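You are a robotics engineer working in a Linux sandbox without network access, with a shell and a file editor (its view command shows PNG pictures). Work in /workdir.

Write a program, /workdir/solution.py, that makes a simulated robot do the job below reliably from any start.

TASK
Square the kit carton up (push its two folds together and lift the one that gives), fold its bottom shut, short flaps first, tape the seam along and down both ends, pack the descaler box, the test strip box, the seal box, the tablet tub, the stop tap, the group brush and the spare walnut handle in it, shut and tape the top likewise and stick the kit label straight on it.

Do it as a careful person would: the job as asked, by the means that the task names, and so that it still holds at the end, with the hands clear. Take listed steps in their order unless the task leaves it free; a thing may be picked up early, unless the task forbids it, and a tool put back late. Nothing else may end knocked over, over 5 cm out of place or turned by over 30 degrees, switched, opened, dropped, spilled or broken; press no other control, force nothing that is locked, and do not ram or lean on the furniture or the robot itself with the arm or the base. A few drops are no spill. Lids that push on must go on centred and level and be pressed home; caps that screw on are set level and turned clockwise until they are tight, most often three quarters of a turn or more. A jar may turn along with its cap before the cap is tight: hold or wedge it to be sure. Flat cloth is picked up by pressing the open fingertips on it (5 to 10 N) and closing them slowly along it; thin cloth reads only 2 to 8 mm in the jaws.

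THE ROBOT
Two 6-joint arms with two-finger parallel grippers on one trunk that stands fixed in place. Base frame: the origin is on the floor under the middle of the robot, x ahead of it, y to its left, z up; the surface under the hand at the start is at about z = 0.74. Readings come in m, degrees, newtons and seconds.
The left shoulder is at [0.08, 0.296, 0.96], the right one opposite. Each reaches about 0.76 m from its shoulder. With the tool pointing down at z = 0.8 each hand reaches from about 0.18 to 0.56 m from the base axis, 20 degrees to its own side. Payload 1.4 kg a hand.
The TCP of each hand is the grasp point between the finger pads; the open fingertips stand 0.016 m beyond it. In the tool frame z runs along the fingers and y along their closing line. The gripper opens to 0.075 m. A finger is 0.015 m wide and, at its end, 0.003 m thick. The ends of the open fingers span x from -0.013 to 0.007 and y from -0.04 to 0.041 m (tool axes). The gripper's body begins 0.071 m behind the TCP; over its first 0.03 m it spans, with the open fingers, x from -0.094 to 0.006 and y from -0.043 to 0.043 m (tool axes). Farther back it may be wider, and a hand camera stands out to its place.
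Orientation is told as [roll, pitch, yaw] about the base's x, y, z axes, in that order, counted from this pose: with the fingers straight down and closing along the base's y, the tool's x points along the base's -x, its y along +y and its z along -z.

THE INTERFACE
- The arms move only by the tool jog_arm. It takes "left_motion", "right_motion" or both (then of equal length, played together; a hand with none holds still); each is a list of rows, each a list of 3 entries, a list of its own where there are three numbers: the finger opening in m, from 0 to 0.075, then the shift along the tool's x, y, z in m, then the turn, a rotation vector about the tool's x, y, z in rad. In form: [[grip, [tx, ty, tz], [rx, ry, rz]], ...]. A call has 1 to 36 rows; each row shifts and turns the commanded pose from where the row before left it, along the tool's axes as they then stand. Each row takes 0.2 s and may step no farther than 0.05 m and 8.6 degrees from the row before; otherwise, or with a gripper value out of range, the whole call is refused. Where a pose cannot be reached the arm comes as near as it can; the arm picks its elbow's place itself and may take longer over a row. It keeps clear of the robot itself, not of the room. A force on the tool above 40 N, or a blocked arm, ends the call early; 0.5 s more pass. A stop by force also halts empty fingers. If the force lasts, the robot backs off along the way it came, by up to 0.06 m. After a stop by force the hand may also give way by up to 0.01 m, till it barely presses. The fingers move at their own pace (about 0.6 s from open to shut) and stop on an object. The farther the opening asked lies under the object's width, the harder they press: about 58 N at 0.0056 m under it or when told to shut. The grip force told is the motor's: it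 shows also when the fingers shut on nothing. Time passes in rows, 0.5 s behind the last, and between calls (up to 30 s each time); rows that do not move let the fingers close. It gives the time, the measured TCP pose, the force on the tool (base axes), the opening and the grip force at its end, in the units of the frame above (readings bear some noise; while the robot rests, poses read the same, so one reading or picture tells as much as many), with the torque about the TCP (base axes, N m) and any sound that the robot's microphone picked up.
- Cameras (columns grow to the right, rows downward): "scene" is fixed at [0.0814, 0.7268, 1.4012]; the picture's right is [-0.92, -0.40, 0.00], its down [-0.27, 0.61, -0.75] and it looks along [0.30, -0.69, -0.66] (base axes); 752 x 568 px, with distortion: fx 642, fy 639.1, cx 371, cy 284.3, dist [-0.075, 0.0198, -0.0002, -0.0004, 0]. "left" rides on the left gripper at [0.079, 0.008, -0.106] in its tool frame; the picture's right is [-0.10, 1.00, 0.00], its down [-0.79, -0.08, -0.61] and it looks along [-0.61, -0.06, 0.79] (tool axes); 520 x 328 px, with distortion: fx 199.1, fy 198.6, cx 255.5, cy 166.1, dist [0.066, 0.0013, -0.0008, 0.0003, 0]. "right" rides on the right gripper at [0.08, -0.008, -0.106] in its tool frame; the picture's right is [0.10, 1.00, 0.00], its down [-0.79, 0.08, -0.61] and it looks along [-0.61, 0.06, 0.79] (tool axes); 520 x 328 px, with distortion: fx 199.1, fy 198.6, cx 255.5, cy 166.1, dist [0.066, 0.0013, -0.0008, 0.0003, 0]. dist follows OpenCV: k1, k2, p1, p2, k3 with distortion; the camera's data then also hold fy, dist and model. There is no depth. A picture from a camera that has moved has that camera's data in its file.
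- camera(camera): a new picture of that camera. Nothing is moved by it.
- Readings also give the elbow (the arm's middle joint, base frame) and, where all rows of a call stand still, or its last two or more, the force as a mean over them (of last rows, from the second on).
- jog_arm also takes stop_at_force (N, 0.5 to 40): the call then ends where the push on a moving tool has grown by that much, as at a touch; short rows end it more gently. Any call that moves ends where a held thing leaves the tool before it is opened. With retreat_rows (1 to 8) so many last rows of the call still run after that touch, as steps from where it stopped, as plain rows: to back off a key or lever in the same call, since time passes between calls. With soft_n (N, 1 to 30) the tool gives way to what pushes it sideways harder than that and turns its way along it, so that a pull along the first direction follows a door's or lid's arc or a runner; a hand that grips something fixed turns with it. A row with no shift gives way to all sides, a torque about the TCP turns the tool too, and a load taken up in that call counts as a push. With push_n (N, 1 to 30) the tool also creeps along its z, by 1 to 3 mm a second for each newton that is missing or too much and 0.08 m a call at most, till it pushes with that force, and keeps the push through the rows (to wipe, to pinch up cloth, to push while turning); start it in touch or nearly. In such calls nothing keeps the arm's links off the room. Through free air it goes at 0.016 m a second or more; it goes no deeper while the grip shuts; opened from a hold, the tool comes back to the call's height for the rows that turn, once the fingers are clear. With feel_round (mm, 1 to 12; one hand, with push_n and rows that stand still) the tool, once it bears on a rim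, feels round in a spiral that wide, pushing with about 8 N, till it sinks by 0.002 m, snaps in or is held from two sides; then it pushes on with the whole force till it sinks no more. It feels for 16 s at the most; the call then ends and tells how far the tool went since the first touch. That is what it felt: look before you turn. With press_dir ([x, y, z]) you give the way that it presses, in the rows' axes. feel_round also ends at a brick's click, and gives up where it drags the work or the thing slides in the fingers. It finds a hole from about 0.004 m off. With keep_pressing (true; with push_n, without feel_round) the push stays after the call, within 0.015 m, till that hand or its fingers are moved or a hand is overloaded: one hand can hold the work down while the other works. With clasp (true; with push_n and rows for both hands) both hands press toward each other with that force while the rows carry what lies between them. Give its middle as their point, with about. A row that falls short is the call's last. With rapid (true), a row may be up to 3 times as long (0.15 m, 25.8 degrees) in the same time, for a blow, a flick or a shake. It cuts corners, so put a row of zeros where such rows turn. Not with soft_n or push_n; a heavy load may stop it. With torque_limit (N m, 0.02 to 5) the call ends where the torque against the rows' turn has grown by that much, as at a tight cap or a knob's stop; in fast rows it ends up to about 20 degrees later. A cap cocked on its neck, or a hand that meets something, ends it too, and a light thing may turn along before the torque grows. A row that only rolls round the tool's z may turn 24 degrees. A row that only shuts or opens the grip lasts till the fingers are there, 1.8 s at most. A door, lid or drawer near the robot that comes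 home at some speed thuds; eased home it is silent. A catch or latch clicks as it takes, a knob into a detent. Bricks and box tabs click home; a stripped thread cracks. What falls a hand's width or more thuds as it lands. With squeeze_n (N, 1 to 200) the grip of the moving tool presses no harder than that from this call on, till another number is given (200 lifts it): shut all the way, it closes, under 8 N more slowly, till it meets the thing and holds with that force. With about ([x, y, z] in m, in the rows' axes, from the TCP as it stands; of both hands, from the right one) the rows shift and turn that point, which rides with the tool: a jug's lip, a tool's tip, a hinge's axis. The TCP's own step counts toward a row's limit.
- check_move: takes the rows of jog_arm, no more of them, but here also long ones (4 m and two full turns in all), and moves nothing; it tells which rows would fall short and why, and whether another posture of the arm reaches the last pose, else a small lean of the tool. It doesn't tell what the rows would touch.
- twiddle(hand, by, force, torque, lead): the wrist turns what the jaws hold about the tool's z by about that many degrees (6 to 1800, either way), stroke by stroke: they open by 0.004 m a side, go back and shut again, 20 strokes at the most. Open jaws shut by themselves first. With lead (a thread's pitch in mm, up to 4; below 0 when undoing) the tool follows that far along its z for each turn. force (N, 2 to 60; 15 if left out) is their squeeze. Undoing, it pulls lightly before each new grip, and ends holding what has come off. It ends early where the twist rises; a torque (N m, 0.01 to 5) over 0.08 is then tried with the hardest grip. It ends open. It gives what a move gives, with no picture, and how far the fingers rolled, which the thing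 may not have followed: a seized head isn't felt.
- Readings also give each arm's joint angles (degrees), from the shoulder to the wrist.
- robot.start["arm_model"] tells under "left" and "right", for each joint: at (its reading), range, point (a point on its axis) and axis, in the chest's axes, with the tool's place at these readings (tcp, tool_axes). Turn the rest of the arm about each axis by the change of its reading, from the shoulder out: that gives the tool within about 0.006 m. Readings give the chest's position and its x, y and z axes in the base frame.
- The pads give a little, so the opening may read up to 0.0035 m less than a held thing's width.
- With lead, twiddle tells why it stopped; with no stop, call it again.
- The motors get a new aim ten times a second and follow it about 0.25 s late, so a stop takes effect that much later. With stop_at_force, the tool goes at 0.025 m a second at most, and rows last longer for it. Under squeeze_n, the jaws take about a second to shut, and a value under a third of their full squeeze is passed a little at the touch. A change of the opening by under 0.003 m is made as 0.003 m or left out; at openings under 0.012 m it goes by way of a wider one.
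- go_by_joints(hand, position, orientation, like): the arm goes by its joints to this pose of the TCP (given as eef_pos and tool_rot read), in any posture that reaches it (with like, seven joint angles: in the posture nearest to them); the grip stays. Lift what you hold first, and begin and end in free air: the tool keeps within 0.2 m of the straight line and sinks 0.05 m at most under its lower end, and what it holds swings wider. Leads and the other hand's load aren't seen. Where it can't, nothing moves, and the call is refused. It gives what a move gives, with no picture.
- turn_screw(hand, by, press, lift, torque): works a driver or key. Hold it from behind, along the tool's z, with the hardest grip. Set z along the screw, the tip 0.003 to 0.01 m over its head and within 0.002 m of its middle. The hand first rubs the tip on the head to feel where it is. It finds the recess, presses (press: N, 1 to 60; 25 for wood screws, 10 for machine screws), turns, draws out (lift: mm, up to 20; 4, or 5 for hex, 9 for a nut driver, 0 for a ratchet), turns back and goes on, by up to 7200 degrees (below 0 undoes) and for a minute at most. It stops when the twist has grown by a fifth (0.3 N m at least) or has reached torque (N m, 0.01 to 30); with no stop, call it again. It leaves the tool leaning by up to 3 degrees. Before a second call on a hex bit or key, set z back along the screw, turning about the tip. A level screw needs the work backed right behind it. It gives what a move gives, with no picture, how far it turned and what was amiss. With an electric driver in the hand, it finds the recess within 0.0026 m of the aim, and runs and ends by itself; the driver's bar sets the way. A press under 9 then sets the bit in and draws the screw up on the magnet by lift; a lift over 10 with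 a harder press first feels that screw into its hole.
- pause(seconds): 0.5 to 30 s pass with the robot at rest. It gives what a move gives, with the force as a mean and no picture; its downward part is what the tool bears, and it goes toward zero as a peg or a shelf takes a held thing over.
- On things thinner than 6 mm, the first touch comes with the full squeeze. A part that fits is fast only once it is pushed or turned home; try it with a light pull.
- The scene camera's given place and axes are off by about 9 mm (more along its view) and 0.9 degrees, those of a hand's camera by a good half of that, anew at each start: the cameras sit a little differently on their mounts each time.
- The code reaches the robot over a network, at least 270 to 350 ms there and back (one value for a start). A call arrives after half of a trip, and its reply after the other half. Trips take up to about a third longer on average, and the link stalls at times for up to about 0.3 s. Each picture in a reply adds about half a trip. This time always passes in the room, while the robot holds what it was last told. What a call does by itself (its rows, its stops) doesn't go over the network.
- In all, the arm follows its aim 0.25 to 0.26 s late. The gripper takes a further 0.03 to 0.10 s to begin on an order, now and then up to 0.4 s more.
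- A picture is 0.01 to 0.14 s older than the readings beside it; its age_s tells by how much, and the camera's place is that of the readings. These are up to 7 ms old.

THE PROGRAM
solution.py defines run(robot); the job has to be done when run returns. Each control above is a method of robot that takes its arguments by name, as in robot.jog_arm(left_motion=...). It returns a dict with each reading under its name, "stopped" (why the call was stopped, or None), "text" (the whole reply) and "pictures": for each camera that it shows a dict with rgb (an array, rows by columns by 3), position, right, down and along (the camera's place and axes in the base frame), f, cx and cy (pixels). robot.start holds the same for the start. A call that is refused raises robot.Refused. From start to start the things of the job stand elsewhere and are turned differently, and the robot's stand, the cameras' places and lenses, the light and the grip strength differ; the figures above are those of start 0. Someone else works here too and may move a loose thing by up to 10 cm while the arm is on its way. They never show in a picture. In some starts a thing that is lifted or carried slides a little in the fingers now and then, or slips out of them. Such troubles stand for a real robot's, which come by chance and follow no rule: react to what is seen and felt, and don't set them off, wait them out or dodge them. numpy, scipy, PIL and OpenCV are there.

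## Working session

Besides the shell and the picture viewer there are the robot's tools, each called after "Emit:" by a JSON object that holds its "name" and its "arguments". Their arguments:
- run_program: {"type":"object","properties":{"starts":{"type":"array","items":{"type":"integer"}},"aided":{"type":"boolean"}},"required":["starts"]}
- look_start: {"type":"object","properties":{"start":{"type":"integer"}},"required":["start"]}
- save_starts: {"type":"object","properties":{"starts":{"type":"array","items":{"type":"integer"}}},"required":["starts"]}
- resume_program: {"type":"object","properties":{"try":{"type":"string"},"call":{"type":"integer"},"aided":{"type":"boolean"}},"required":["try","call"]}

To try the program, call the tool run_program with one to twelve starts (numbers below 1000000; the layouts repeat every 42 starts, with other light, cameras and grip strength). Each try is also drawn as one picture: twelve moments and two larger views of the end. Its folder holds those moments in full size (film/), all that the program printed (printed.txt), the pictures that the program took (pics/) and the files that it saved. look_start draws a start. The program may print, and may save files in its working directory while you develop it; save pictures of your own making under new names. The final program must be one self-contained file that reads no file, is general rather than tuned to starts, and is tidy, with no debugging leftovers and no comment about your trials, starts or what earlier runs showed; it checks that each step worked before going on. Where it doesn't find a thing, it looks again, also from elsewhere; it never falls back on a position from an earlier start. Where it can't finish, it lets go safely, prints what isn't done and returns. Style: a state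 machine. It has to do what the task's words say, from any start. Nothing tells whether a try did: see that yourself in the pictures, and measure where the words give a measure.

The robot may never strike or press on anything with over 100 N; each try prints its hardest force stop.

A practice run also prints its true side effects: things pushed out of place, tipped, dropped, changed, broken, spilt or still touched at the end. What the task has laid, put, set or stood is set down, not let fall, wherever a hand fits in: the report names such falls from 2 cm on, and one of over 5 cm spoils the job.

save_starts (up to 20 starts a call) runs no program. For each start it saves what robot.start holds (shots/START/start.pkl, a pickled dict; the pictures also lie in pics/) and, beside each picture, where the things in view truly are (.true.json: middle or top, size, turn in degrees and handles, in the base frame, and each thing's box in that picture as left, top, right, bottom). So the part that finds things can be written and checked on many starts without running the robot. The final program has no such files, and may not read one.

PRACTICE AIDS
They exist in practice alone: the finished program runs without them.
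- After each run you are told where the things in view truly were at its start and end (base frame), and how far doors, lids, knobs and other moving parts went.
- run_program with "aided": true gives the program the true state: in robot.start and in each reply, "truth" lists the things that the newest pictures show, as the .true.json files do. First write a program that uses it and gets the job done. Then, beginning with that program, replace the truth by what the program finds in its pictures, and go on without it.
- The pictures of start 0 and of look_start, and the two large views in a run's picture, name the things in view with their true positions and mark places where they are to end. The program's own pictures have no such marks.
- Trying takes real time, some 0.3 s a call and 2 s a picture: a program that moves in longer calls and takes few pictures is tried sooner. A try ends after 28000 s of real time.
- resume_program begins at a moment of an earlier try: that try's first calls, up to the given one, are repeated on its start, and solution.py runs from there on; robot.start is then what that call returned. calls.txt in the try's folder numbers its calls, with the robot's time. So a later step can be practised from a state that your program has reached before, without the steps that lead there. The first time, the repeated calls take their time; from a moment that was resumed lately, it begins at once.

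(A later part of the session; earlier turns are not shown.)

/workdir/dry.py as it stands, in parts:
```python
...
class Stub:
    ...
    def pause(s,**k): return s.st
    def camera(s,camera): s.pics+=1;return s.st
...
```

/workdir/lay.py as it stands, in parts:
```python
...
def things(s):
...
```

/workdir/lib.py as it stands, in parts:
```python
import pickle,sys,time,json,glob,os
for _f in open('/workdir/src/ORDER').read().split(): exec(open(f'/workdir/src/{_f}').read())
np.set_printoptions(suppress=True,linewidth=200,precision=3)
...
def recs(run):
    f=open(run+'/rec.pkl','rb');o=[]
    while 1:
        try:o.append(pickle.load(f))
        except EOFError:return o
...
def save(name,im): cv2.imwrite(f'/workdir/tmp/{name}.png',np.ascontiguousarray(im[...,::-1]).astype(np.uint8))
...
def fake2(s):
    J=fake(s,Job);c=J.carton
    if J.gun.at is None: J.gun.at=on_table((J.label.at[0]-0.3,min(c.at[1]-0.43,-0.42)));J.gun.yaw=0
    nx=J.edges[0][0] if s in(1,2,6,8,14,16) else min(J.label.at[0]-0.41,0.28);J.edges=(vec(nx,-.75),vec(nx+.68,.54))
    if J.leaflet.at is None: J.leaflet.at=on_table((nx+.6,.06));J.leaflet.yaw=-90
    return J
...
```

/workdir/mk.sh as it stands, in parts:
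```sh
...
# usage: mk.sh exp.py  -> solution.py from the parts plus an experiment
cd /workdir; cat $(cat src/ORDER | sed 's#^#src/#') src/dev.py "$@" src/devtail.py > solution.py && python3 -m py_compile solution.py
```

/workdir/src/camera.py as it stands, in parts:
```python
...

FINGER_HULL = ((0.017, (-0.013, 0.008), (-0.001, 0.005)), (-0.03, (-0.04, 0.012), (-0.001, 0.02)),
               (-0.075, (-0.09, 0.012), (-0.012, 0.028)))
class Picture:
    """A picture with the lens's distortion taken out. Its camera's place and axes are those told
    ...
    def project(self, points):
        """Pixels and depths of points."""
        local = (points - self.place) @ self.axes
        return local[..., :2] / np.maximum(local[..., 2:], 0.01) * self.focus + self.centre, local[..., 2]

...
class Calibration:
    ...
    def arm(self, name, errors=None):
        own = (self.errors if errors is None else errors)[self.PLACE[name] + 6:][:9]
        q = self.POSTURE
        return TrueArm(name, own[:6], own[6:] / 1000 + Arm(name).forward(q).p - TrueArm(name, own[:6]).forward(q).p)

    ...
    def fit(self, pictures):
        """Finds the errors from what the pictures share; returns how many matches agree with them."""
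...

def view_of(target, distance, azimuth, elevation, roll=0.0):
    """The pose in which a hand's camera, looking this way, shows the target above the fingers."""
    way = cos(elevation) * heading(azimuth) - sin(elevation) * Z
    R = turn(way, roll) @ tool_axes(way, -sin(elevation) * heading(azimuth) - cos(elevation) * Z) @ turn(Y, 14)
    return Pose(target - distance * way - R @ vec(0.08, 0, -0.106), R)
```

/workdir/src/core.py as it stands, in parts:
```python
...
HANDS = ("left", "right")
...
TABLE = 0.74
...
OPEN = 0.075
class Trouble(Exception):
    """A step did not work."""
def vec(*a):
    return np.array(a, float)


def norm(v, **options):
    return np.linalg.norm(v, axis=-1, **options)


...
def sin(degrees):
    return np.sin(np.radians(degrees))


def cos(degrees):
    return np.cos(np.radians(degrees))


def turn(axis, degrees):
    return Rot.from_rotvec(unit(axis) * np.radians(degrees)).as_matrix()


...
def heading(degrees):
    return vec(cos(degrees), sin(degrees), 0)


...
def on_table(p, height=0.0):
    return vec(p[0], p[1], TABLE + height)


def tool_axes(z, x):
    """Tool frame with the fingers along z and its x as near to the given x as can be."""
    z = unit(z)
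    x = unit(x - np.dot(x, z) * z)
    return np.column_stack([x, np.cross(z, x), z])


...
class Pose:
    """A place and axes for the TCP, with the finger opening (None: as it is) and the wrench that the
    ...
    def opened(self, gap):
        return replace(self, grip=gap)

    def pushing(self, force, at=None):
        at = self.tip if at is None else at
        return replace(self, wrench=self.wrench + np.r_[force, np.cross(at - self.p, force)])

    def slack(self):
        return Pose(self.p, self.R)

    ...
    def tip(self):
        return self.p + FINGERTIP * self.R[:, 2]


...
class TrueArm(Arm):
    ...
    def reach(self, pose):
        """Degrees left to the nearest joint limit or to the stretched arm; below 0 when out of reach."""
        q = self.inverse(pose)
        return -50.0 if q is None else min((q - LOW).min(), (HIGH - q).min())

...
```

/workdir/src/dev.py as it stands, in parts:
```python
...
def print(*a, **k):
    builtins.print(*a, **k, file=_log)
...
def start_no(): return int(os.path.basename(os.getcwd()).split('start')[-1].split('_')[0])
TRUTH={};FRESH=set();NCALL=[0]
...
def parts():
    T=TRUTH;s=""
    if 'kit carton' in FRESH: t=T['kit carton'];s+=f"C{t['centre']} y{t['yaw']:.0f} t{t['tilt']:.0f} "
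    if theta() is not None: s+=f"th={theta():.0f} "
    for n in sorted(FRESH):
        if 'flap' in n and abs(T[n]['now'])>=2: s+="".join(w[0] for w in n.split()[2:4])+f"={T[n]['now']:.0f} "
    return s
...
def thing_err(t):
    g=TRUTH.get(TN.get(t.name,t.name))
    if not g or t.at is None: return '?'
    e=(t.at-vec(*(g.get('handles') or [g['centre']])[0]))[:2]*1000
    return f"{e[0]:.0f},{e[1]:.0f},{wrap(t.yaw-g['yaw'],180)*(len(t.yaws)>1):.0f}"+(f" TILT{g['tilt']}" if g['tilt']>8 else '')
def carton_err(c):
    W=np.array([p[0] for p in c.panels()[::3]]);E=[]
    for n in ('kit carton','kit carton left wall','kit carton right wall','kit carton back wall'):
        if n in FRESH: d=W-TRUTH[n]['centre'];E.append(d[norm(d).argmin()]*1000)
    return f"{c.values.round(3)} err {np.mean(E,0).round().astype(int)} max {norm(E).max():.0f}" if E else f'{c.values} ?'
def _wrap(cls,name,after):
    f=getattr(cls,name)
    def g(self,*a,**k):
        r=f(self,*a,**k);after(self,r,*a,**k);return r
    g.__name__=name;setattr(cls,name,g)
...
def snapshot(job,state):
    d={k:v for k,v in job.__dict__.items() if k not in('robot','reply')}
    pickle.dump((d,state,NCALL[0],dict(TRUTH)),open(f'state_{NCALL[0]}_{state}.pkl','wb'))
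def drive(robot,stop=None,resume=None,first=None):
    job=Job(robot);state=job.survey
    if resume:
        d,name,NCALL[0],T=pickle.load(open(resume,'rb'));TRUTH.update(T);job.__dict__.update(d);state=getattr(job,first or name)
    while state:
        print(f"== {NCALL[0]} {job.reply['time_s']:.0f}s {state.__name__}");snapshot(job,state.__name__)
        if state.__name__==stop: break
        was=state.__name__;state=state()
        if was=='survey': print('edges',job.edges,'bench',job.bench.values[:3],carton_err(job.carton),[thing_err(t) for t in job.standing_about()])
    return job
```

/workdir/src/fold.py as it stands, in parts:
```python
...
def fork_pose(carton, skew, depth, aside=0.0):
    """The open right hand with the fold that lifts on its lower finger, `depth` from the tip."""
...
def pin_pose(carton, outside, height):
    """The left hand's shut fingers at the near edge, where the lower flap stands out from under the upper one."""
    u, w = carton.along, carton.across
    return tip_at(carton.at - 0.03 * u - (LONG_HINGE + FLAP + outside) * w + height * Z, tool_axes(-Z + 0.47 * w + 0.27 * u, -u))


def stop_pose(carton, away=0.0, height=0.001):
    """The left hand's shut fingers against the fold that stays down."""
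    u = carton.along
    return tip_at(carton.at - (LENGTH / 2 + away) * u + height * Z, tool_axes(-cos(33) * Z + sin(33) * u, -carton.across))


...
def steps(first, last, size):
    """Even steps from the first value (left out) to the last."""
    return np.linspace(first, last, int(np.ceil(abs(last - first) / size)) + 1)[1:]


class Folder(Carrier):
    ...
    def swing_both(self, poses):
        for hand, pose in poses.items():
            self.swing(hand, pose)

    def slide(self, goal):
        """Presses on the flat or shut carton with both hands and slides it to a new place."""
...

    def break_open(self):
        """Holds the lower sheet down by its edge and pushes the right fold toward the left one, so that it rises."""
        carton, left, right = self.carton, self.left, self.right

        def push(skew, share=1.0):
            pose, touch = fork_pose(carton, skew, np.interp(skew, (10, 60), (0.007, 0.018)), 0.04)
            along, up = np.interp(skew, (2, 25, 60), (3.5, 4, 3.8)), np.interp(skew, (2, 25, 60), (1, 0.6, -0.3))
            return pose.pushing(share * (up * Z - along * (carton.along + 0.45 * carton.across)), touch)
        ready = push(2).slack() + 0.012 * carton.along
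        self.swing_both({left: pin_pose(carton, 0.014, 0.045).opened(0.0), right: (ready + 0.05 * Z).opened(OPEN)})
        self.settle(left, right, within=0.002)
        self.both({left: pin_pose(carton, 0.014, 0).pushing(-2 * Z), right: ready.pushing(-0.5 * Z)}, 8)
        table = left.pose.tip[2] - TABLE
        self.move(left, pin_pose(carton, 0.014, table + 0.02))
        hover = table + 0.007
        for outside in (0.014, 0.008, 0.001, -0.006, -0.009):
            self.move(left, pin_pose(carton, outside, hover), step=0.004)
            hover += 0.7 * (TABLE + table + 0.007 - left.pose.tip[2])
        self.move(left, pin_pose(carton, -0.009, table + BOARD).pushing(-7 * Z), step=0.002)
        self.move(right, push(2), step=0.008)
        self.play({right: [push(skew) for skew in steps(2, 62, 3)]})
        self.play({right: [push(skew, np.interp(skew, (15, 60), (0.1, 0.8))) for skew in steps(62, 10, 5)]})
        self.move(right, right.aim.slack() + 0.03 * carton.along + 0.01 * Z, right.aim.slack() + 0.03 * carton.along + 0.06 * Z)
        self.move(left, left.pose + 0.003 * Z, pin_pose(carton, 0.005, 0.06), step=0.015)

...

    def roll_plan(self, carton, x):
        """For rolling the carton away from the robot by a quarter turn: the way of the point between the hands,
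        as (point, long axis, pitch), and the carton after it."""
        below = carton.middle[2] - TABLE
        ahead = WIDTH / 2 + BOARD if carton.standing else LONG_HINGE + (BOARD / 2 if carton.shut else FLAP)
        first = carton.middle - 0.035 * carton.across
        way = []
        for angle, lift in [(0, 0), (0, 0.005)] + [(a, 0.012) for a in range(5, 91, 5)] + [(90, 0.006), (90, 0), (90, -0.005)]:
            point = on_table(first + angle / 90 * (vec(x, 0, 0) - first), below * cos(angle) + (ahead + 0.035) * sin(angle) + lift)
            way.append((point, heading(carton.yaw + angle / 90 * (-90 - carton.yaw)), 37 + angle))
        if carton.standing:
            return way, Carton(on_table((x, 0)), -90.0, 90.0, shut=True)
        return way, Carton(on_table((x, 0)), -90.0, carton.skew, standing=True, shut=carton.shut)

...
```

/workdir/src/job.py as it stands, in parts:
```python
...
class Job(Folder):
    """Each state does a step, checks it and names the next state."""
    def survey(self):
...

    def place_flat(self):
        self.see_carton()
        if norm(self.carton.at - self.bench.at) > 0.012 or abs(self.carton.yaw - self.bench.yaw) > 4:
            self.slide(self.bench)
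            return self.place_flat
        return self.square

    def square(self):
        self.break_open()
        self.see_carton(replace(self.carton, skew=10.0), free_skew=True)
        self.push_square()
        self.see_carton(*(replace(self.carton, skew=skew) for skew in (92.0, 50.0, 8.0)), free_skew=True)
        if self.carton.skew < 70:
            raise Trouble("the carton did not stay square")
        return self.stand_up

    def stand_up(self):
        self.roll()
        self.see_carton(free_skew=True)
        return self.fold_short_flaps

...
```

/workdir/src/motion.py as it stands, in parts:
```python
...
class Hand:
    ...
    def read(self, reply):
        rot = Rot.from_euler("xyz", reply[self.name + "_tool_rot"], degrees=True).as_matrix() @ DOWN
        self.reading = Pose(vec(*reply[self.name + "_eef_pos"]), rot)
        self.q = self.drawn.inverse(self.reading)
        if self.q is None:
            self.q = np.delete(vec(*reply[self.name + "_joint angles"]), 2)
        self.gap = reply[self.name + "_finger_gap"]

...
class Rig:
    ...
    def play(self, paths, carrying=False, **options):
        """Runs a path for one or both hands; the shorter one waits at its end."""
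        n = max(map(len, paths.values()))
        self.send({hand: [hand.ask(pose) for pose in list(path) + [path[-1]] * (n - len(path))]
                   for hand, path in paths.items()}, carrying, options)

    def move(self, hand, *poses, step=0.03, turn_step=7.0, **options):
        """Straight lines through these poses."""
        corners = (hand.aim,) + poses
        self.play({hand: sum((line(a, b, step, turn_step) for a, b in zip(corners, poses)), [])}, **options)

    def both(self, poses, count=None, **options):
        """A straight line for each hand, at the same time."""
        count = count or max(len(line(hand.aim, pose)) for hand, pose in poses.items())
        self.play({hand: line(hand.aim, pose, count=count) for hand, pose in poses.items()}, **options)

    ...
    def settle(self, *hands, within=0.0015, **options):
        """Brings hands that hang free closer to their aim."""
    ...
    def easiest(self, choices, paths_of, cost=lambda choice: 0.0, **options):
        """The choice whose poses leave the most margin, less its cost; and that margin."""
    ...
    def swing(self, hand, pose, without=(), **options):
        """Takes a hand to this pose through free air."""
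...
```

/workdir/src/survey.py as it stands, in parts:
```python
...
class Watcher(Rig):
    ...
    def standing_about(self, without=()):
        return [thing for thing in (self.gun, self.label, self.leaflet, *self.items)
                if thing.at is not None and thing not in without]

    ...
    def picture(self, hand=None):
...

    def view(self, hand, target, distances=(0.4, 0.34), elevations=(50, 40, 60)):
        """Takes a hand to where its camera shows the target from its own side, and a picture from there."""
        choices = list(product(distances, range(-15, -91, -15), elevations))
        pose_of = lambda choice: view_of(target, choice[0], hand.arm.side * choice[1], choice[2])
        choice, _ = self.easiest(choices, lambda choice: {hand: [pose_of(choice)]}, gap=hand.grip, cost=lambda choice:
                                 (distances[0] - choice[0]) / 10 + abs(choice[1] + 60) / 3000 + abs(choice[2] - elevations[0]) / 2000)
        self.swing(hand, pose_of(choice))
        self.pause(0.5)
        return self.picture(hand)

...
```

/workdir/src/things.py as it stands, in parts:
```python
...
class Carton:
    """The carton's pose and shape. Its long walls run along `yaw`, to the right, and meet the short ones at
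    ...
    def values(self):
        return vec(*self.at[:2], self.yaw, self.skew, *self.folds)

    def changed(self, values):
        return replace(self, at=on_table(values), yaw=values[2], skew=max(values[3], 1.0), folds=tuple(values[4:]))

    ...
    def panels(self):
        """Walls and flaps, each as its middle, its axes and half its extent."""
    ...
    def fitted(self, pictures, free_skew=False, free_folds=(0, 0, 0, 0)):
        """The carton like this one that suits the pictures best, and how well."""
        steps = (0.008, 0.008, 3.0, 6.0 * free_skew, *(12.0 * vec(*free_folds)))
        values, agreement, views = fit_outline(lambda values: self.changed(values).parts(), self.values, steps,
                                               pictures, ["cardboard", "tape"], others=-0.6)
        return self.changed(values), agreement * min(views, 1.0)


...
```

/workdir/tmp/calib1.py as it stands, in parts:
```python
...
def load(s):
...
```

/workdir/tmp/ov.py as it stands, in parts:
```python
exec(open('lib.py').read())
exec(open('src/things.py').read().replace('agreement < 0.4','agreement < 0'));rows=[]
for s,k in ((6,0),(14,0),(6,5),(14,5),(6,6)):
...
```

```bash
cd /workdir && cat > tr.py <<'E'
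"""tr.py RUN A B [l|r]: tips, offsets and forces of calls A..B"""
exec(open('/workdir/lib.py').read())
run=glob.glob('/workdir/runs/'+sys.argv[1])[0];a,b=int(sys.argv[2]),int(sys.argv[3]);hs=sys.argv[4] if len(sys.argv)>4 else 'lr'
for r in recs(run):
    if a<=r['n']<=b:
        T={t['name']:t for t in r.get('truth',[])};s=str(r['n'])
        for h in HANDS:
            if h[0] in hs:
                L=r['state'][h];tip=L[0]+0.016*L[1][:,2];atip=L[2]+0.016*L[3][:,2]
                s+=f" {h[0]} {(tip*1000).round().astype(int)} off{((tip-atip)*1000).round().astype(int)} F{np.round(r[h+'_contact_force']).astype(int)} g{r[h+'_finger_gap']*1000:.0f}"
        s+=' '+' '.join(f"{n.split()[2][0]}{np.round(np.array(T[n]['centre'])*1000).astype(int)}" for n in T if n.endswith(' wall') or n=='kit carton ')[:60]
        s+=' '+str([T[n]['now'] if 'back' not in n else 180-T[n]['now'] for n in T if n.endswith(' wall')][:1])+' '+str(r.get('heard') or '')
        print(' '.join(s.split()))
E
python3 tr.py 070_start2 243 254; python3 tr.py 070_start14 279 290;  grep SEE runs/070_start14/log.txt
```

```text
243 l [453 152 790] off[0 0 0] F[3 0 0] g0 r [ 351 -213 1004] off[ 0 0 -2] F[ 0 0 -1] g75 l[445 47 749] b[ 416 -156 752] [2.0]
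244 l [454 153 790] off[1 1 0] F[-1 -1 0] g0 r [ 399 -262 803] off[ 0 1 -1] F[1 1 1] g75 l[445 47 749] b[ 416 -156 752] [2.0]
245 l [452 155 741] off[-1 2 0] F[-1 1 1] g0 r [ 399 -262 753] off[ 1 1 -1] F[1 0 1] g75 b[ 416 -156 752] l[445 47 749] [2.0]
246 l [449 129 740] off[-1 1 -1] F[-3 2 3] g0 r [ 401 -257 750] off[ -1 -19 8] F[ 1 -8 10] g75 l[445 45 749] b[ 416 -158 752] [2.0]
247 l [445 119 740] off[-5 -9 -1] F[0 5 1] g0 r [ 402 -251 750] off[ 1 -13 8] F[ -2 -11 9] g75 b[ 416 -170 752] l[441 34 749] [2.0]
248 l [453 151 740] off[ 4 23 -1] F[ 4 10 5] g0 r [ 398 -180 880] off[ -28 -125 -20] F[ 1 -20 8] g75 b[ 411 -112 852] l[446 76 778] [2.0999999999999943]
249 l [454 155 739] off[ 5 27 -2] F[ 1 11 5] g0 r [ 390 -173 874] off[ -36 -119 -26] F[ -1 -24 11] g75 b[ 405 -103 857] l[446 83 784] [11.400000000000006]
250 l [468 286 868] off[ 0 19 -12] F[ 3 4 -1] g0 r [414 -62 889] off[-12 -7 -12] F[-4 -4 0] g75 b[428 18 912] l[460 211 907] [38.099999999999994]
251 l [469 275 874] off[ 1 9 -6] F[-1 0 -1] g0 r [425 15 841] off[-10 -4 -15] F[ 0 -2 1] g75 b[432 20 784] l[469 220 765] [13.0] thud
252 l [469 275 874] off[ 1 8 -6] F[0 1 0] g0 r [425 15 841] off[-10 -4 -14] F[0 0 1] g75 b[432 20 784] l[469 220 765] [13.0]
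253 l [469 275 874] off[ 1 8 -6] F[0 0 0] g0 r [426 -88 913] off[ 5 4 10] F[-4 0 -1] g75 l[469 220 765] b[432 20 784] [13.0]
254 l [468 275 874] off[ 1 8 -6] F[-1 0 -1] g0 r [ 415 -142 951] off[ 1 0 -2] F[ 2 2 -1] g75 l[469 220 765] b[432 20 784] [13.0]
279 l [474 130 792] off[2 0 2] F[-5 2 1] g0 r [ 357 -236 1007] off[ 0 -1 1] F[1 0 0] g75 l[458 24 749] b[ 420 -178 752] [2.0]
280 l [475 130 792] off[2 0 2] F[-2 0 0] g0 r [ 399 -282 804] off[0 1 0] F[0 1 2] g75 l[458 24 749] b[ 420 -178 752] [2.0]
281 l [473 130 743] off[1 1 2] F[-2 0 1] g0 r [ 399 -282 754] off[0 1 0] F[1 0 1] g75 b[ 420 -178 752] l[458 24 749] [2.0]
282 l [468 104 741] off[-1 -1 0] F[2 0 2] g0 r [ 400 -276 749] off[ -3 -18 7] F[-3 -7 10] g75 l[458 20 749] b[ 419 -181 752] [2.0]
283 l [466 100 740] off[-3 -5 -1] F[2 7 4] g0 r [ 403 -267 750] off[ 0 -9 8] F[-3 -9 5] g75 b[ 419 -185 752] l[456 17 749] [2.0]
284 l [473 129 740] off[ 5 24 -1] F[-3 10 6] g0 r [ 413 -142 903] off[-23 -66 2] F[ -4 -17 10] g75 b[ 421 -103 906] l[462 63 794] [2.0]
285 l [480 146 739] off[12 40 -2] F[ 2 12 6] g0 r [ 410 -124 899] off[-26 -48 -1] F[ -3 -18 15] g75 b[419 -85 905] l[466 81 794] [2.0]
286 l [493 247 880] off[0 4 0] F[-8 -2 -2] g0 r [435 -67 899] off[-1 10 -2] F[ 1 -1 0] g75 b[449 5 860] l[496 188 780] [2.0] thud
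287 l [493 246 881] off[0 3 1] F[-3 -1 -1] g0 r [435 -12 837] off[-13 -9 -19] F[-2 -2 0] g75 b[454 64 816] l[514 254 767] [2.0]
288 l [493 246 881] off[0 3 1] F[-2 0 0] g0 r [435 -12 837] off[-13 -9 -18] F[-1 -3 0] g75 b[454 65 816] l[514 255 767] [2.0]
289 l [493 246 881] off[0 3 1] F[-2 0 0] g0 r [ 434 -110 913] off[5 4 9] F[1 1 0] g75 l[513 251 749] b[452 55 752] [2.0]
290 l [493 246 881] off[0 3 1] F[-3 -1 -1] g0 r [ 420 -162 953] off[ 0 1 -1] F[ 0 0 -1] g75 l[513 251 749] b[452 55 752] [2.0]
233 SEE q0.94 n2 [  0.411  -0.027 -90.      2.      0.      0.      0.      0.   ] err [-4 -2  0] max 4 th=2 
245 SEE q0.89 n2 [  0.433  -0.037 -96.      2.      0.      0.      0.      0.   ] err [ -5 -12   0] max 13 th=2 
257 SEE q0.92 n2 [  0.441  -0.027 -97.5     2.      0.      0.      0.      0.   ] err [-5 -9  0] max 11 th=2 
278 SEE q0.95 n2 [   0.447   -0.013 -100.14     1.       0.       0.       0.       0.   ] err [-4 -2 -2] max 6 th=2 
296 SEE q0.96 n2 [   0.451    0.056 -106.86   183.26     0.       0.       0.       0.   ] err [-1  1 -7] max 10 th=2 
```

```bash
cd /workdir && python3 tr.py 070_start2 222 236 l; python3 tr.py 070_start14 259 271 l; python3 - <<'E'
exec(open('/workdir/lib.py').read())
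for r in recs('runs/070_start2'):
    if r['n'] in (230,):
        for t in r['truth']: print(t)
E
```

```text
222 l [281 38 783] off[-1 1 -2] F[-1 1 1] g0 b[ 422 -174 752] l[439 30 749] [2.0]
223 l [282 37 784] off[ 0 0 -1] F[ 1 -2 -2] g0 b[ 422 -174 752] l[439 30 749] [2.0]
224 l [278 40 743] off[-3 4 3] F[-5 4 12] g0 b[ 422 -174 752] l[439 30 749] [2.0]
225 l [282 34 763] off[ 1 -2 0] F[ 0 -3 -1] g0 b[ 422 -174 752] l[439 30 749] [2.0]
226 l [282 35 751] off[ 1 -2 1] F[-1 1 2] g0 b[ 422 -174 752] l[439 30 749] [2.0]
227 l [289 34 751] off[ 1 -2 2] F[0 1 1] g0 b[ 422 -174 752] l[439 30 749] [2.0]
228 l [296 33 749] off[ 1 -3 1] F[-2 2 2] g0 b[ 422 -174 752] l[439 30 749] [2.0]
229 l [302 33 750] off[ 1 -2 2] F[0 0 0] g0 b[ 422 -174 752] l[439 30 749] [2.0]
230 l [305 34 749] off[ 0 -1 1] F[-1 2 1] g0 b[ 421 -174 752] l[441 30 749] [2.0]
231 l [299 37 743] off[-6 2 -4] F[-3 2 10] g0 b[ 421 -174 752] l[441 30 749] [2.0]
232 l [299 37 743] off[-5 2 -3] F[-2 0 9] g0 b[ 418 -158 752] l[445 45 749] [2.0]
233 l [299 37 743] off[-5 2 -3] F[-1 0 8] g0 l[445 47 749] b[ 416 -156 752] [2.0]
234 l [299 37 743] off[-5 3 -3] F[-1 0 8] g0 b[ 416 -156 752] l[445 47 749] [2.0]
235 l [299 37 743] off[-5 3 -3] F[-1 1 8] g0 l[445 47 749] b[ 416 -156 752] [2.0]
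236 l [292 34 801] off[ 1 -2 1] F[0 0 0] g0 b[ 416 -156 752] l[445 47 749] [2.0]
259 l [296 24 785] off[1 1 0] F[0 0 1] g0 b[ 424 -186 752] l[451 17 749] [2.0]
260 l [292 28 744] off[-3 6 4] F[-4 4 10] g0 b[ 424 -186 752] l[451 17 749] [2.0]
261 l [295 23 763] off[0 1 0] F[0 2 1] g0 b[ 424 -186 752] l[451 17 749] [2.0]
262 l [296 22 752] off[1 0 1] F[0 0 1] g0 b[ 424 -186 752] l[451 17 749] [2.0]
263 l [303 21 751] off[ 1 -1 1] F[-1 1 0] g0 b[ 424 -186 752] l[451 17 749] [2.0]
264 l [308 21 750] off[0 0 0] F[-1 1 0] g0 b[ 424 -186 752] l[451 17 749] [2.0]
265 l [315 21 750] off[0 1 0] F[-2 1 1] g0 b[ 423 -186 752] l[452 17 749] [2.0]
266 l [318 21 750] off[0 1 0] F[-2 1 0] g0 b[ 423 -186 752] l[455 17 749] [2.0]
267 l [313 24 744] off[-5 4 -4] F[-1 1 9] g0 b[ 423 -186 752] l[455 17 749] [2.0]
268 l [313 24 744] off[-5 4 -4] F[-1 -1 8] g0 b[ 421 -180 752] l[457 22 749] [2.0]
269 l [313 24 744] off[-5 4 -4] F[-2 0 9] g0 l[458 24 749] b[ 420 -178 752] [2.0]
270 l [313 24 744] off[-5 4 -4] F[-1 0 8] g0 b[ 420 -178 752] l[458 24 749] [2.0]
271 l [313 24 744] off[-5 4 -4] F[-1 0 7] g0 l[458 24 749] b[ 420 -178 752] [2.0]
{'name': 'descaler box', 'centre': [0.514, 0.47, 0.757], 'size': [0.095, 0.048, 0.034], 'yaw': -120.0, 'tilt': 0, 'foot_top_z': [0.74, 0.774]}
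{'name': 'kit carton inside', 'top': [0.394, 0.0, 0.828], 'size': [0.228, 0.158], 'yaw': -96.0}
{'name': 'test strip box', 'centre': [0.443, 0.472, 0.751], 'size': [0.075, 0.034, 0.022], 'yaw': -120.0, 'tilt': 0, 'foot_top_z': [0.74, 0.762]}
{'name': 'seal box', 'centre': [0.37, 0.505, 0.753], 'size': [0.06, 0.05, 0.026], 'yaw': 0.0, 'tilt': 0, 'foot_top_z': [0.74, 0.766]}
{'name': 'tablet tub', 'centre': [0.278, 0.499, 0.76], 'size': [0.052, 0.052, 0.039], 'yaw': -96.0, 'tilt': 0, 'foot_top_z': [0.74, 0.779]}
{'name': 'stop tap', 'centre': [0.26, 0.428, 0.758], 'size': [0.052, 0.024, 0.036], 'yaw': 90.0, 'tilt': 0, 'foot_top_z': [0.74, 0.776]}
{'name': 'spare walnut handle', 'centre': [0.252, 0.303, 0.754], 'size': [0.115, 0.032, 0.028], 'yaw': -90.0, 'tilt': 0, 'foot_top_z': [0.74, 0.768]}
{'name': 'kit label', 'centre': [0.664, -0.272, 0.815], 'size': [0.076, 0.114, 0.0], 'yaw': -71.0, 'tilt': 0, 'foot_top_z': [0.814, 0.816]}
{'name': 'kit carton left bottom flap', 'centre': [0.352, 0.039, 0.749], 'handles': [[0.315, 0.015, 0.75]], 'moves': 'turns', 'axis': [-0.1, -0.99, 0.03], 'pivot': [0.395, 0.035, 0.749], 'now': 0.0, 'shut_open': [90.0, 0.0]}
{'name': 'kit carton front bottom flap', 'centre': [0.345, 0.004, 0.742], 'handles': [[0.314, 0.047, 0.742]], 'moves': 'turns', 'axis': [0.1, 1.0, 0.0], 'pivot': [0.388, 0.0, 0.742], 'now': 0.0, 'shut_open': [90.0, 0.0]}
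{'name': 'kit carton back wall', 'centre': [0.421, -0.174, 0.752], 'moves': 'turns', 'axis': [-1.0, 0.1, 0.0], 'pivot': [0.409, -0.293, 0.75], 'now': 178.0, 'shut_open': [90.0, 0.0]}
{'name': 'kit carton back bottom flap', 'centre': [0.328, -0.165, 0.752], 'handles': [[0.289, -0.2, 0.752]], 'moves': 'turns', 'axis': [-0.1, -1.0, 0.0], 'pivot': [0.371, -0.169, 0.752], 'now': 0.0, 'shut_open': [90.0, 0.0]}
{'name': 'kit carton left wall', 'centre': [0.441, 0.03, 0.749], 'moves': 'turns', 'axis': [-1.0, 0.1, 0.0], 'pivot': [0.433, -0.055, 0.75], 'now': 2.0, 'shut_open': [90.0, 0.0]}
{'name': 'kit carton back top flap', 'centre': [0.515, -0.183, 0.752], 'handles': [[0.549, -0.187, 0.752]], 'moves': 'turns', 'axis': [0.1, 1.0, 0.0], 'pivot': [0.472, -0.179, 0.752], 'now': 0.0, 'shut_open': [90.0, 0.0]}
{'name': 'kit carton left top flap', 'centre': [0.531, 0.021, 0.749], 'handles': [[0.566, 0.018, 0.749]], 'moves': 'turns', 'axis': [0.1, 0.99, -0.03], 'pivot': [0.488, 0.025, 0.749], 'now': 0.0, 'shut_open': [90.0, 0.0]}
{'name': 'kit carton front top flap', 'centre': [0.531, -0.014, 0.742], 'handles': [[0.566, -0.018, 0.742]], 'moves': 'turns', 'axis': [-0.1, -1.0, 0.0], 'pivot': [0.488, -0.01, 0.742], 'now': 0.0, 'shut_open': [90.0, 0.0]}
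```

```bash
cd /workdir && cat >> lib.py <<'E'
def load_see(f):
    d=pickle.load(open(f,'rb'));P=[]
    for q in d['pics']:
        p=Picture.__new__(Picture);p.__dict__.update(q);P.append(p)
    d['pics']=P
    if 'got' in d: d['got']=Carton(**d['got']);d['expected']=[Carton(**e) for e in d['expected']]
    return d
def overlay(p,parts,col=(255,0,0),im=None,z=2):
    if im is None:
        im=cv2.resize(p.rgb,None,fx=z,fy=z,interpolation=cv2.INTER_CUBIC);h=cv2.resize(p.hidden,None,fx=z,fy=z,interpolation=cv2.INTER_NEAREST);im[h>0]//=2
    for part in parts: cv2.polylines(im,[cv2.convexHull(np.int32(((p.project(part)[0]+.5)*z-.5)*16))],True,col,1,cv2.LINE_AA,4)
    return im
def cerr(c,T):
    W=np.array([p[0] for p in c.panels()[::3]]);E=[]
    for n in ('kit carton','kit carton left wall','kit carton right wall','kit carton back wall'):
        if n in T: d=W-T[n]['centre'];E.append(d[norm(d).argmin()]*1000)
    return np.array(E)
E
cat > tmp/a.py <<'E'
exec(open('/workdir/lib.py').read())
d=load_see('runs/070_start14/see_245.pkl')
print(d['got'].values,cerr(d['got'],d['truth']),d['truth'].get('kit carton inside'))
save('o',np.vstack([overlay(p,d['got'].parts())[:500] for p in d['pics']]))
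E
python3 tmp/a.py
```

```text
[  0.433  -0.037 -96.      2.      0.      0.      0.      0.   ] [[ -5.289 -11.111  -0.035]
 [ -4.719 -12.006  -0.067]] {'name': 'kit carton inside', 'top': [0.394, -0.021, 0.828], 'size': [0.228, 0.158], 'yaw': -96.0}
```

View /workdir/tmp/o.png

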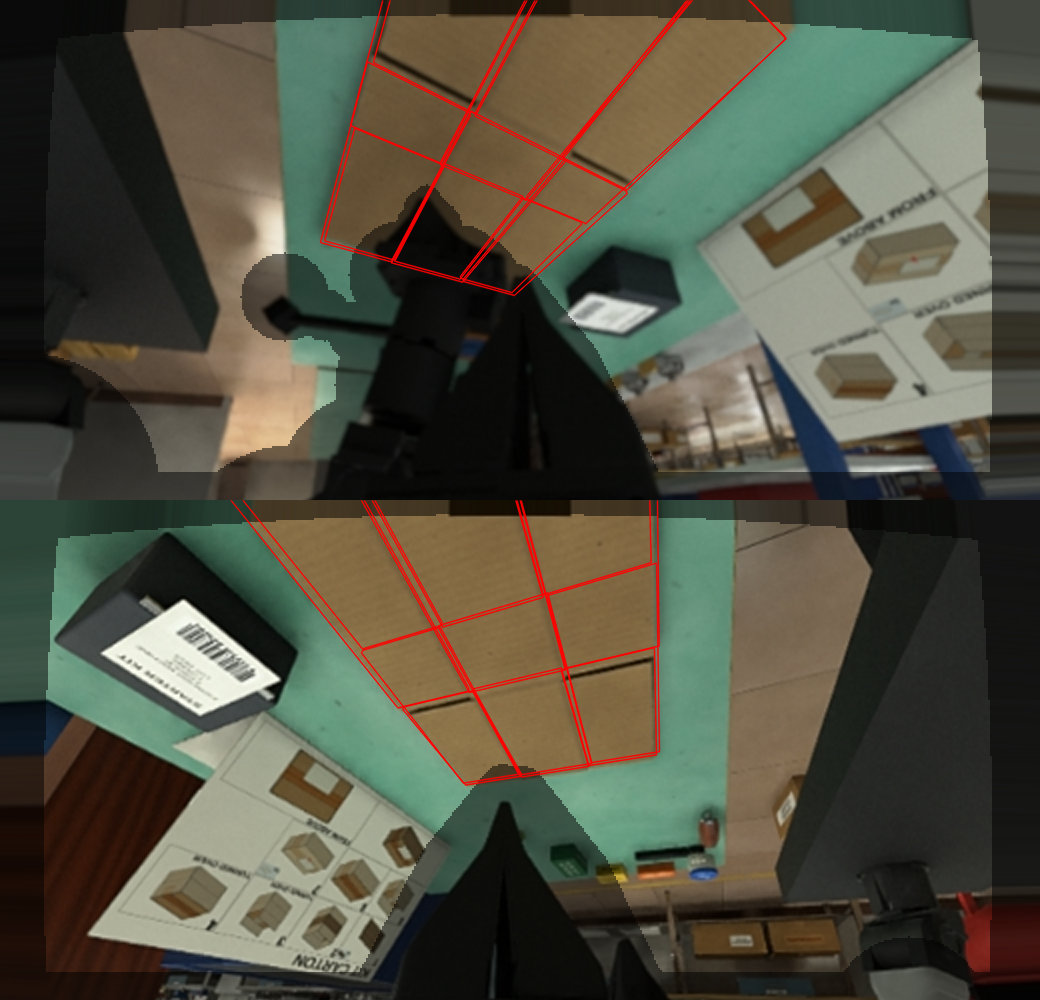

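```bash
cd /workdir && python3 - <<'E'
import re
def sub(f,a,b):
    s=open(f).read();assert s.count(a)==1,(f,a,s.count(a));open(f,'w').write(s.replace(a,b))
def between(f,a,b,new):
    s=open(f).read();i=s.index(a);j=s.index(b,i) if b else len(s);open(f,'w').write(s[:i]+new+s[j:])
between('src/camera.py','def view_of(',None,'''def view_of(target, distance, azimuth, elevation, roll=0.0, dip=14.0):
    """The pose in which a hand's camera looks this way at the target, with the fingers pointing `dip` under it."""
    way = cos(elevation) * heading(azimuth) - sin(elevation) * Z
    R = turn(way, roll) @ tool_axes(way, -sin(elevation) * heading(azimuth) - cos(elevation) * Z) @ turn(Y, dip)
    return Pose(target - distance * way - R @ HAND_CAMERA, R)


def in_view(pose, points):
    """The share of these points that a hand's camera shows from this pose."""
    down, right, depth = (((points - pose.p) @ pose.R - HAND_CAMERA) @ turn(Y, -37.6)).T * [[-1], [1], [1]]
    return np.mean((-0.7 * depth < down) & (down < 0.25 * depth) & (np.abs(right) < 1.1 * depth))


''')
sub('src/camera.py','FINGER_HULL = (','HAND_CAMERA = vec(0.08, 0, -0.106)\nFINGER_HULL = (')
between('src/survey.py','    def view(self',None,'''    def take_view(self, hand, points, farthest=0.4):
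        """Takes a hand, on its own side of them, to where its camera shows these points."""
        s, middle = hand.arm.side, (points.min(0) + points.max(0)) / 2
        poses = {choice: view_of(middle + s * choice[0] * Y, farthest - choice[1], -s * choice[2], choice[3], dip=choice[4])
                 for choice in product((0.0, 0.12), (0, 0.05, 0.1), range(0, 91, 15), (38, 50, 62, 74), (14, 26))}
        choices = [choice for choice, pose in poses.items() if s * (pose.p - middle)[1] > 0.12]
        choice, _ = self.easiest(choices, lambda choice: {hand: [poses[choice]]}, gap=OPEN, cost=lambda choice:
                                 0.05 * (1 - in_view(poses[choice], points)) + choice[1] / 20 + abs(choice[3] - 62) / 4000)
        self.swing(hand, poses[choice].opened(OPEN))

    def see_carton(self, *expected, **free):
        """Looks at the carton from both sides and takes it to be the expected one that fits best."""
        expected = expected or (self.carton,)
        self.carton = expected[0]
        pictures, hands = [], [hand for hand in self.hands.values() if not hand.holds]
        for farthest in (0.4, 0.5):
            for hand in hands:
                self.take_view(hand, np.vstack(self.carton.parts()), farthest)
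            self.pause(0.5)
            pictures += [self.picture(hand) for hand in (*hands, None)]
            carton, agreement = max((guess.fitted(pictures, **free) for guess in expected), key=lambda fit: fit[1])
            for _ in range(3):
                before = carton
                carton, agreement = carton.fitted(pictures, **free)
                if norm(carton.at - before.at) < 0.005:
                    break
            if agreement > 0.8:
                self.carton = carton
                return pictures
        raise Trouble("the carton does not look as it should")


''')
sub('src/things.py','skew=max(values[3], 1.0)','skew=float(np.clip(values[3], 1, 135))')
between('src/fold.py','    def break_open(self','    def roll_plan(','''    def pin_down(self, outside, height):
        """Lowers the left fingertips at the flat carton's near edge and then presses; returns their height."""
        pose = pin_pose(self.carton, outside, height)
        self.move(self.left, pose, step=0.003)
        self.both({self.left: pose.pushing(0.5 * self.carton.across - 7 * Z)}, 4)
        return self.left.pose.tip[2] - TABLE

    def pin(self):
        """Feels for the strip of the lower sheet that stands out and presses on it; returns the table's felt height."""
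        carton, left = self.carton, self.left
        table = self.pin_down(0.016, 0.001)
        for inside in (0.009, 0.014, 0.02):
            self.move(left, left.aim.slack(), pin_pose(carton, 0.016, table + 0.02))
            hover = table + 0.007
            for outside in np.linspace(0.014, -inside, 4):
                self.move(left, pin_pose(carton, outside, hover), step=0.004)
                hover += 0.7 * (TABLE + table + 0.007 - left.pose.tip[2])
            if 0.002 < self.pin_down(-inside, table + 0.0025) - table < 0.007:
                return table
        return None

    def break_open(self):
        """Holds the lower sheet down by its edge and pushes the right fold toward the left one, so that it rises.
        Returns whether the hold lasted."""
        carton, left, right = self.carton, self.left, self.right

        def push(skew, share=1.0):
            pose, touch = fork_pose(carton, skew, np.interp(skew, (10, 60), (0.007, 0.018)), 0.04)
            along, up = np.interp(skew, (2, 25, 60), (3.5, 4, 3.8)), np.interp(skew, (2, 25, 60), (1, 0.6, -0.3))
            return pose.pushing(share * (up * Z - along * (carton.along + 0.45 * carton.across)), touch)
        ready = push(2).slack() + 0.015 * carton.along
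        self.swing_both({left: pin_pose(carton, 0.016, 0.04).opened(0.0), right: (ready + 0.05 * Z).opened(OPEN)})
        self.settle(left, right, within=0.002)
        self.both({left: pin_pose(carton, 0.016, 0.012), right: ready.pushing(-0.5 * Z)}, 5)
        table = self.pin()
        holding = lambda: table is not None and left.pose.tip[2] > TABLE + table + 0.0015
        if holding():
            self.move(right, push(2), step=0.008)
            self.play({right: [push(skew) for skew in steps(2, 35, 3)]})
        held = holding()
        if held:
            self.play({right: [push(skew) for skew in steps(35, 60, 3)]})
            self.play({right: [push(skew, np.interp(skew, (15, 60), (0.1, 0.8))) for skew in steps(60, 10, 5)]})
        elif table is not None:
            self.play({right: [push(skew, 0) for skew in steps(35, 5, 5)]})
        self.move(right, right.aim.slack() + 0.03 * carton.along + 0.01 * Z, right.aim.slack() + 0.03 * carton.along + 0.06 * Z)
        self.move(left, left.pose + 0.003 * Z, pin_pose(carton, 0.005, 0.06), step=0.015)
        return held

    def push_square(self):
        """Pushes the two folds together, and the short walls on past upright, so that they stay square."""
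        carton, left, right = self.carton, self.left, self.right
        u, first = carton.along, carton.skew
        along = lambda skew: np.interp(skew, (15, 45, 60, 90, 110, 135), (8, 6.5, 5.5, 3.5, 2, 1))
        down = lambda skew: np.interp(skew, (15, 45, 60, 90, 100, 120, 135), (0, 1.5, 2, 4, 6, 5, 4))
        stop = lambda force: stop_pose(carton).pushing(force * u - 2 * Z)

        def push(skew, along, down):
            pose, touch = fork_pose(carton, skew, np.interp(skew, (2, 10, 60, 90, 135), (0.008, 0.016, 0.022, 0.024, 0.034)))
            return pose.pushing(-along * u - down * Z, touch)

        def squeeze(skews, share=1.0):
            self.play({left: [stop(share * along(skew)) for skew in skews],
                       right: [push(skew, share * along(skew), share * down(skew)) for skew in skews]})
        ready = push(first, 0, 0) + 0.025 * u
        self.swing_both({left: stop_pose(carton, 0.025, 0.05).opened(0.0), right: (ready + 0.05 * Z).opened(OPEN)})
        self.both({left: stop_pose(carton, 0.025), right: ready}, 5)
        for force in (2, along(first)):
            self.both({left: stop(force), right: push(first, force, 0)}, 6)
        midway = max(52.0, first + 5)
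        squeeze(steps(first, midway, 2.5))
        if norm(left.pose.tip - right.pose.tip) > norm(left.aim.tip - right.aim.tip) + 0.024:
            squeeze(steps(midway, first, 5), 0.2)
            self.both({left: stop_pose(carton, 0.025, 0.05), right: ready + 0.02 * Z})
            return
        squeeze(steps(midway, max(100.0, midway + 3), 2.5))
        self.move(left, stop_pose(carton, 0.04, 0.04), stop_pose(carton, 0.1, 0.14))
        self.play({right: [push(skew, along(skew), down(skew)) for skew in steps(100, 136, 3)]})
        self.pause(2)
        self.play({right: [push(skew, 0, np.interp(skew, (95, 130), (-3, 2))) for skew in steps(136, 85, 5)]})
        self.move(right, right.aim.slack() + 0.05 * (u + Z))

''')
between('src/job.py','    def place_flat(self','    def stand_up(','''    def place_flat(self):
        self.see_carton(free_skew=True)
        if self.carton.skew < 15 and (norm(self.carton.at - self.bench.at) > 0.015 or abs(self.carton.yaw - self.bench.yaw) > 5):
            self.slide(self.bench)
            return self.place_flat
        return self.loosen if self.carton.skew < 15 else self.square

    def loosen(self):
        if not self.break_open():
            return self.place_flat
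        self.see_carton(replace(self.carton, skew=10.0), free_skew=True)
        return self.square

    def square(self):
        self.push_square()
        self.see_carton(*(replace(self.carton, skew=skew) for skew in (92.0, 50.0, 8.0)), free_skew=True)
        return self.stand_up if self.carton.skew > 75 else self.place_flat

''')
between('src/dev.py','def drive(',None,'''def drive(robot,stop=None,resume=None,first=None,limit=40):
    job=Job(robot);state=job.survey
    if resume:
        if isinstance(resume,dict): resume=resume[start_no()]
        import glob
        d,name,NCALL[0],T=pickle.load(open(glob.glob('/workdir/runs/%s_start%d/state_%d_*.pkl'%(resume[0],start_no(),resume[1]))[-1],'rb'));TRUTH.update(T)
        for new,old in zip([job.gun,job.label,job.leaflet]+job.items,[d['gun'],d['label'],d['leaflet']]+d['items']):
            old.__dict__.update({k:v for k,v in new.__dict__.items() if k not in('at','yaw')})
        job.__dict__.update(d);state=getattr(job,first or name)
    for _ in range(limit):
        if not state: break
        print(f"== {NCALL[0]} {job.reply['time_s']:.0f}s {state.__name__}");snapshot(job,state.__name__)
        if state.__name__==stop: break
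        was=state.__name__;state=state()
        if was=='survey': print('edges',job.edges,'bench',job.bench.values[:3],carton_err(job.carton),[thing_err(t) for t in job.standing_about()])
    return job
_wrap(Folder,'pin_down',lambda s,r,o,h:print(f'{NCALL[0]} pin {o:.3f} h{r*1000:.1f} off',((s.left.pose.p-s.left.aim.p)*1000).round().astype(int)))

''')
E
cat > ed.py <<'E'
def sub(f,a,b):
    f='/workdir/src/'+f+'.py';s=open(f).read();assert s.count(a)==1,(f,a,s.count(a));open(f,'w').write(s.replace(a,b))
def between(f,a,b,new):
    f='/workdir/src/'+f+'.py';s=open(f).read();i=s.index(a);j=s.index(b,i) if b else len(s);open(f,'w').write(s[:i]+new+s[j:])
E
cat > exp/g2.py <<'E'
def run(robot):
    global FARTHEST
    FARTHEST={2:140}.get(start_no(),150)
    drive(robot,resume=None if 'DRY' in globals() else {2:('070',219),14:('070',257)},first='place_flat',limit=10)
E
./mk.sh exp/g2.py; grep -n "^219\|^257\|^ *219" runs/070_start2/calls.txt | cut -c1-150; python3 - <<'E'
exec(open('/workdir/lib.py').read())
J=fake2(14)
J.swing=lambda h,p:print(h.name,p.p,p.R[:,2],in_view(p,np.vstack(J.carton.parts())),h.arm.reach(p))
for c in (Carton(on_table((.43,0)),-94),Carton(on_table((.43,0)),-94,90.),Carton(on_table((.38,0)),-90,90.,True),Carton(on_table((.4,0)),-40,90.,True,(50,90,50,90)),Carton(on_table((.42,0)),-90,90.,True,shut=True)):
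    J.carton=c;t=time.time()
    for h in J.hands.values(): J.take_view(h,np.vstack(c.parts()))
    print(time.time()-t)
E
```

```text
219:219 374.8 s camera
257:257 453.4 s camera
left [0.275 0.075 0.97 ] [ 0.234 -0.063 -0.97 ] 1.0 25.825672081754604
right [ 0.275 -0.245  0.97 ] [ 0.234  0.063 -0.97 ] 1.0 26.33615390567998
0.0605013370513916
left [0.31  0.189 1.075] [ 0.38  -0.219 -0.899] 0.9583333333333334 16.6654641922879
right [ 0.26  -0.218  1.015] [ 0.38   0.219 -0.899] 1.0 25.44382748419283
0.07881641387939453
left [0.241 0.139 1.063] [ 0.31  -0.31  -0.899] 0.9583333333333334 17.740617968806873
right [ 0.241 -0.139  1.063] [ 0.31   0.31  -0.899] 0.9583333333333334 17.740617968806873
0.08498358726501465
left [0.23  0.218 1.048] [ 0.38  -0.219 -0.899] 1.0 15.803440029463346
right [ 0.261 -0.139  1.048] [ 0.31   0.31  -0.899] 1.0 21.78793625528793
0.08209872245788574
left [0.302 0.152 1.02 ] [ 0.234 -0.063 -0.97 ] 1.0 16.273331950995953
right [ 0.302 -0.152  1.02 ] [ 0.234  0.063 -0.97 ] 1.0 16.273331950995953
0.07691645622253418
```

Emit:
{"name": "resume_program", "arguments": {"try": "070_start2", "call": 219, "aided": true}}

```text
start 2: the program ran to its end; ended at 643 s after 139 calls; force stops 0; side effects: none; picture: runs/071_start2/film.png
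truly, at the start (base frame, m): kit carton middle [0.34, -0.031, 0.742], turned -90.0 degrees; descaler box middle [0.311, 0.195, 0.757], turned 155.0 degrees; kit carton inside top [0.295, -0.031, 0.828], turned -90.0 degrees; test strip box middle [0.421, 0.201, 0.751], turned 107.0 degrees; seal box middle [0.432, 0.316, 0.753], turned 41.0 degrees; tablet tub middle [0.289, 0.373, 0.759], turned 86.0 degrees; stop tap middle [0.501, 0.217, 0.758], turned -58.0 degrees; group brush middle [0.625, 0.282, 0.755], turned 149.0 degrees; spare walnut handle middle [0.651, 0.053, 0.754], turned 77.0 degrees; kit label middle [0.664, -0.272, 0.815], turned -71.0 degrees; kit carton back wall middle [0.341, -0.201, 0.752], turned to 178.0 degrees (shut 90.0, open 0.0); kit carton back bottom flap middle [0.247, -0.202, 0.752], turned to 0.0 degrees (shut 90.0, open 0.0); kit carton left wall middle [0.34, 0.004, 0.749], turned to 2.0 degrees (shut 90.0, open 0.0); kit carton front bottom flap middle [0.246, -0.032, 0.742], turned to 0.0 degrees (shut 90.0, open 0.0); kit carton back top flap middle [0.435, -0.2, 0.752], turned to 0.0 degrees (shut 90.0, open 0.0); kit carton left bottom flap middle [0.25, 0.003, 0.749], turned to 0.0 degrees (shut 90.0, open 0.0)
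truly, at the end (base frame, m): kit carton middle [0.333, -0.024, 0.876], turned -34.0 degrees; descaler box middle [0.514, 0.47, 0.757], turned -120.0 degrees; kit carton inside top [0.382, 0.048, 0.921], turned -34.0 degrees; test strip box middle [0.443, 0.472, 0.751], turned -120.0 degrees; seal box middle [0.37, 0.505, 0.753], turned 0.0 degrees; tablet tub middle [0.278, 0.499, 0.76], turned -96.0 degrees; stop tap middle [0.26, 0.428, 0.758], turned 90.0 degrees; group brush middle [0.625, 0.282, 0.755], turned 149.0 degrees; spare walnut handle middle [0.252, 0.303, 0.754], turned -90.0 degrees; kit label middle [0.664, -0.272, 0.815], turned -71.0 degrees; kit carton front bottom flap middle [0.335, -0.021, 0.97], turned to 4.0 degrees (shut 90.0, open 0.0); kit carton left bottom flap middle [0.318, 0.092, 0.93], turned to 81.4 degrees (shut 90.0, open 0.0); kit carton back bottom flap middle [0.43, 0.114, 0.97], turned to 7.5 degrees (shut 90.0, open 0.0); kit carton left wall middle [0.283, 0.116, 0.876], turned to 89.3 degrees (shut 90.0, open 0.0); kit carton back wall middle [0.433, 0.119, 0.876], turned to 90.7 degrees (shut 90.0, open 0.0); kit carton right bottom flap middle [0.449, 0.003, 0.933], turned to 76.7 degrees (shut 90.0, open 0.0)
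truly, parts that move: kit carton back wall turns from 90 (shut) to 0 (open) degrees: 178 at the start, 45 to 178 on the way, 90.7 at the end; kit carton back bottom flap turns from 90 (shut) to 0 (open) degrees: 0 at the start, 0 to 23.5 on the way, 7.5 at the end; kit carton left wall turns from 90 (shut) to 0 (open) degrees: 2 at the start, 2 to 135 on the way, 89.3 at the end; kit carton front bottom flap turns from 90 (shut) to 0 (open) degrees: 0 at the start, 0 to 15.9 on the way, 4 at the end; kit carton back top flap turns from 90 (shut) to 0 (open) degrees: 0 at the start, 0 to 0 on the way, 0 at the end; kit carton left bottom flap turns from 90 (shut) to 0 (open) degrees: 0 at the start, -0.4 to 146 on the way, 81.4 at the end; kit carton left top flap turns from 90 (shut) to 0 (open) degrees: 0 at the start, 0 to 2.9 on the way, 0.2 at the end; kit carton front top flap turns from 90 (shut) to 0 (open) degrees: 0 at the start, 0 to 3 on the way, 3 at the end
```

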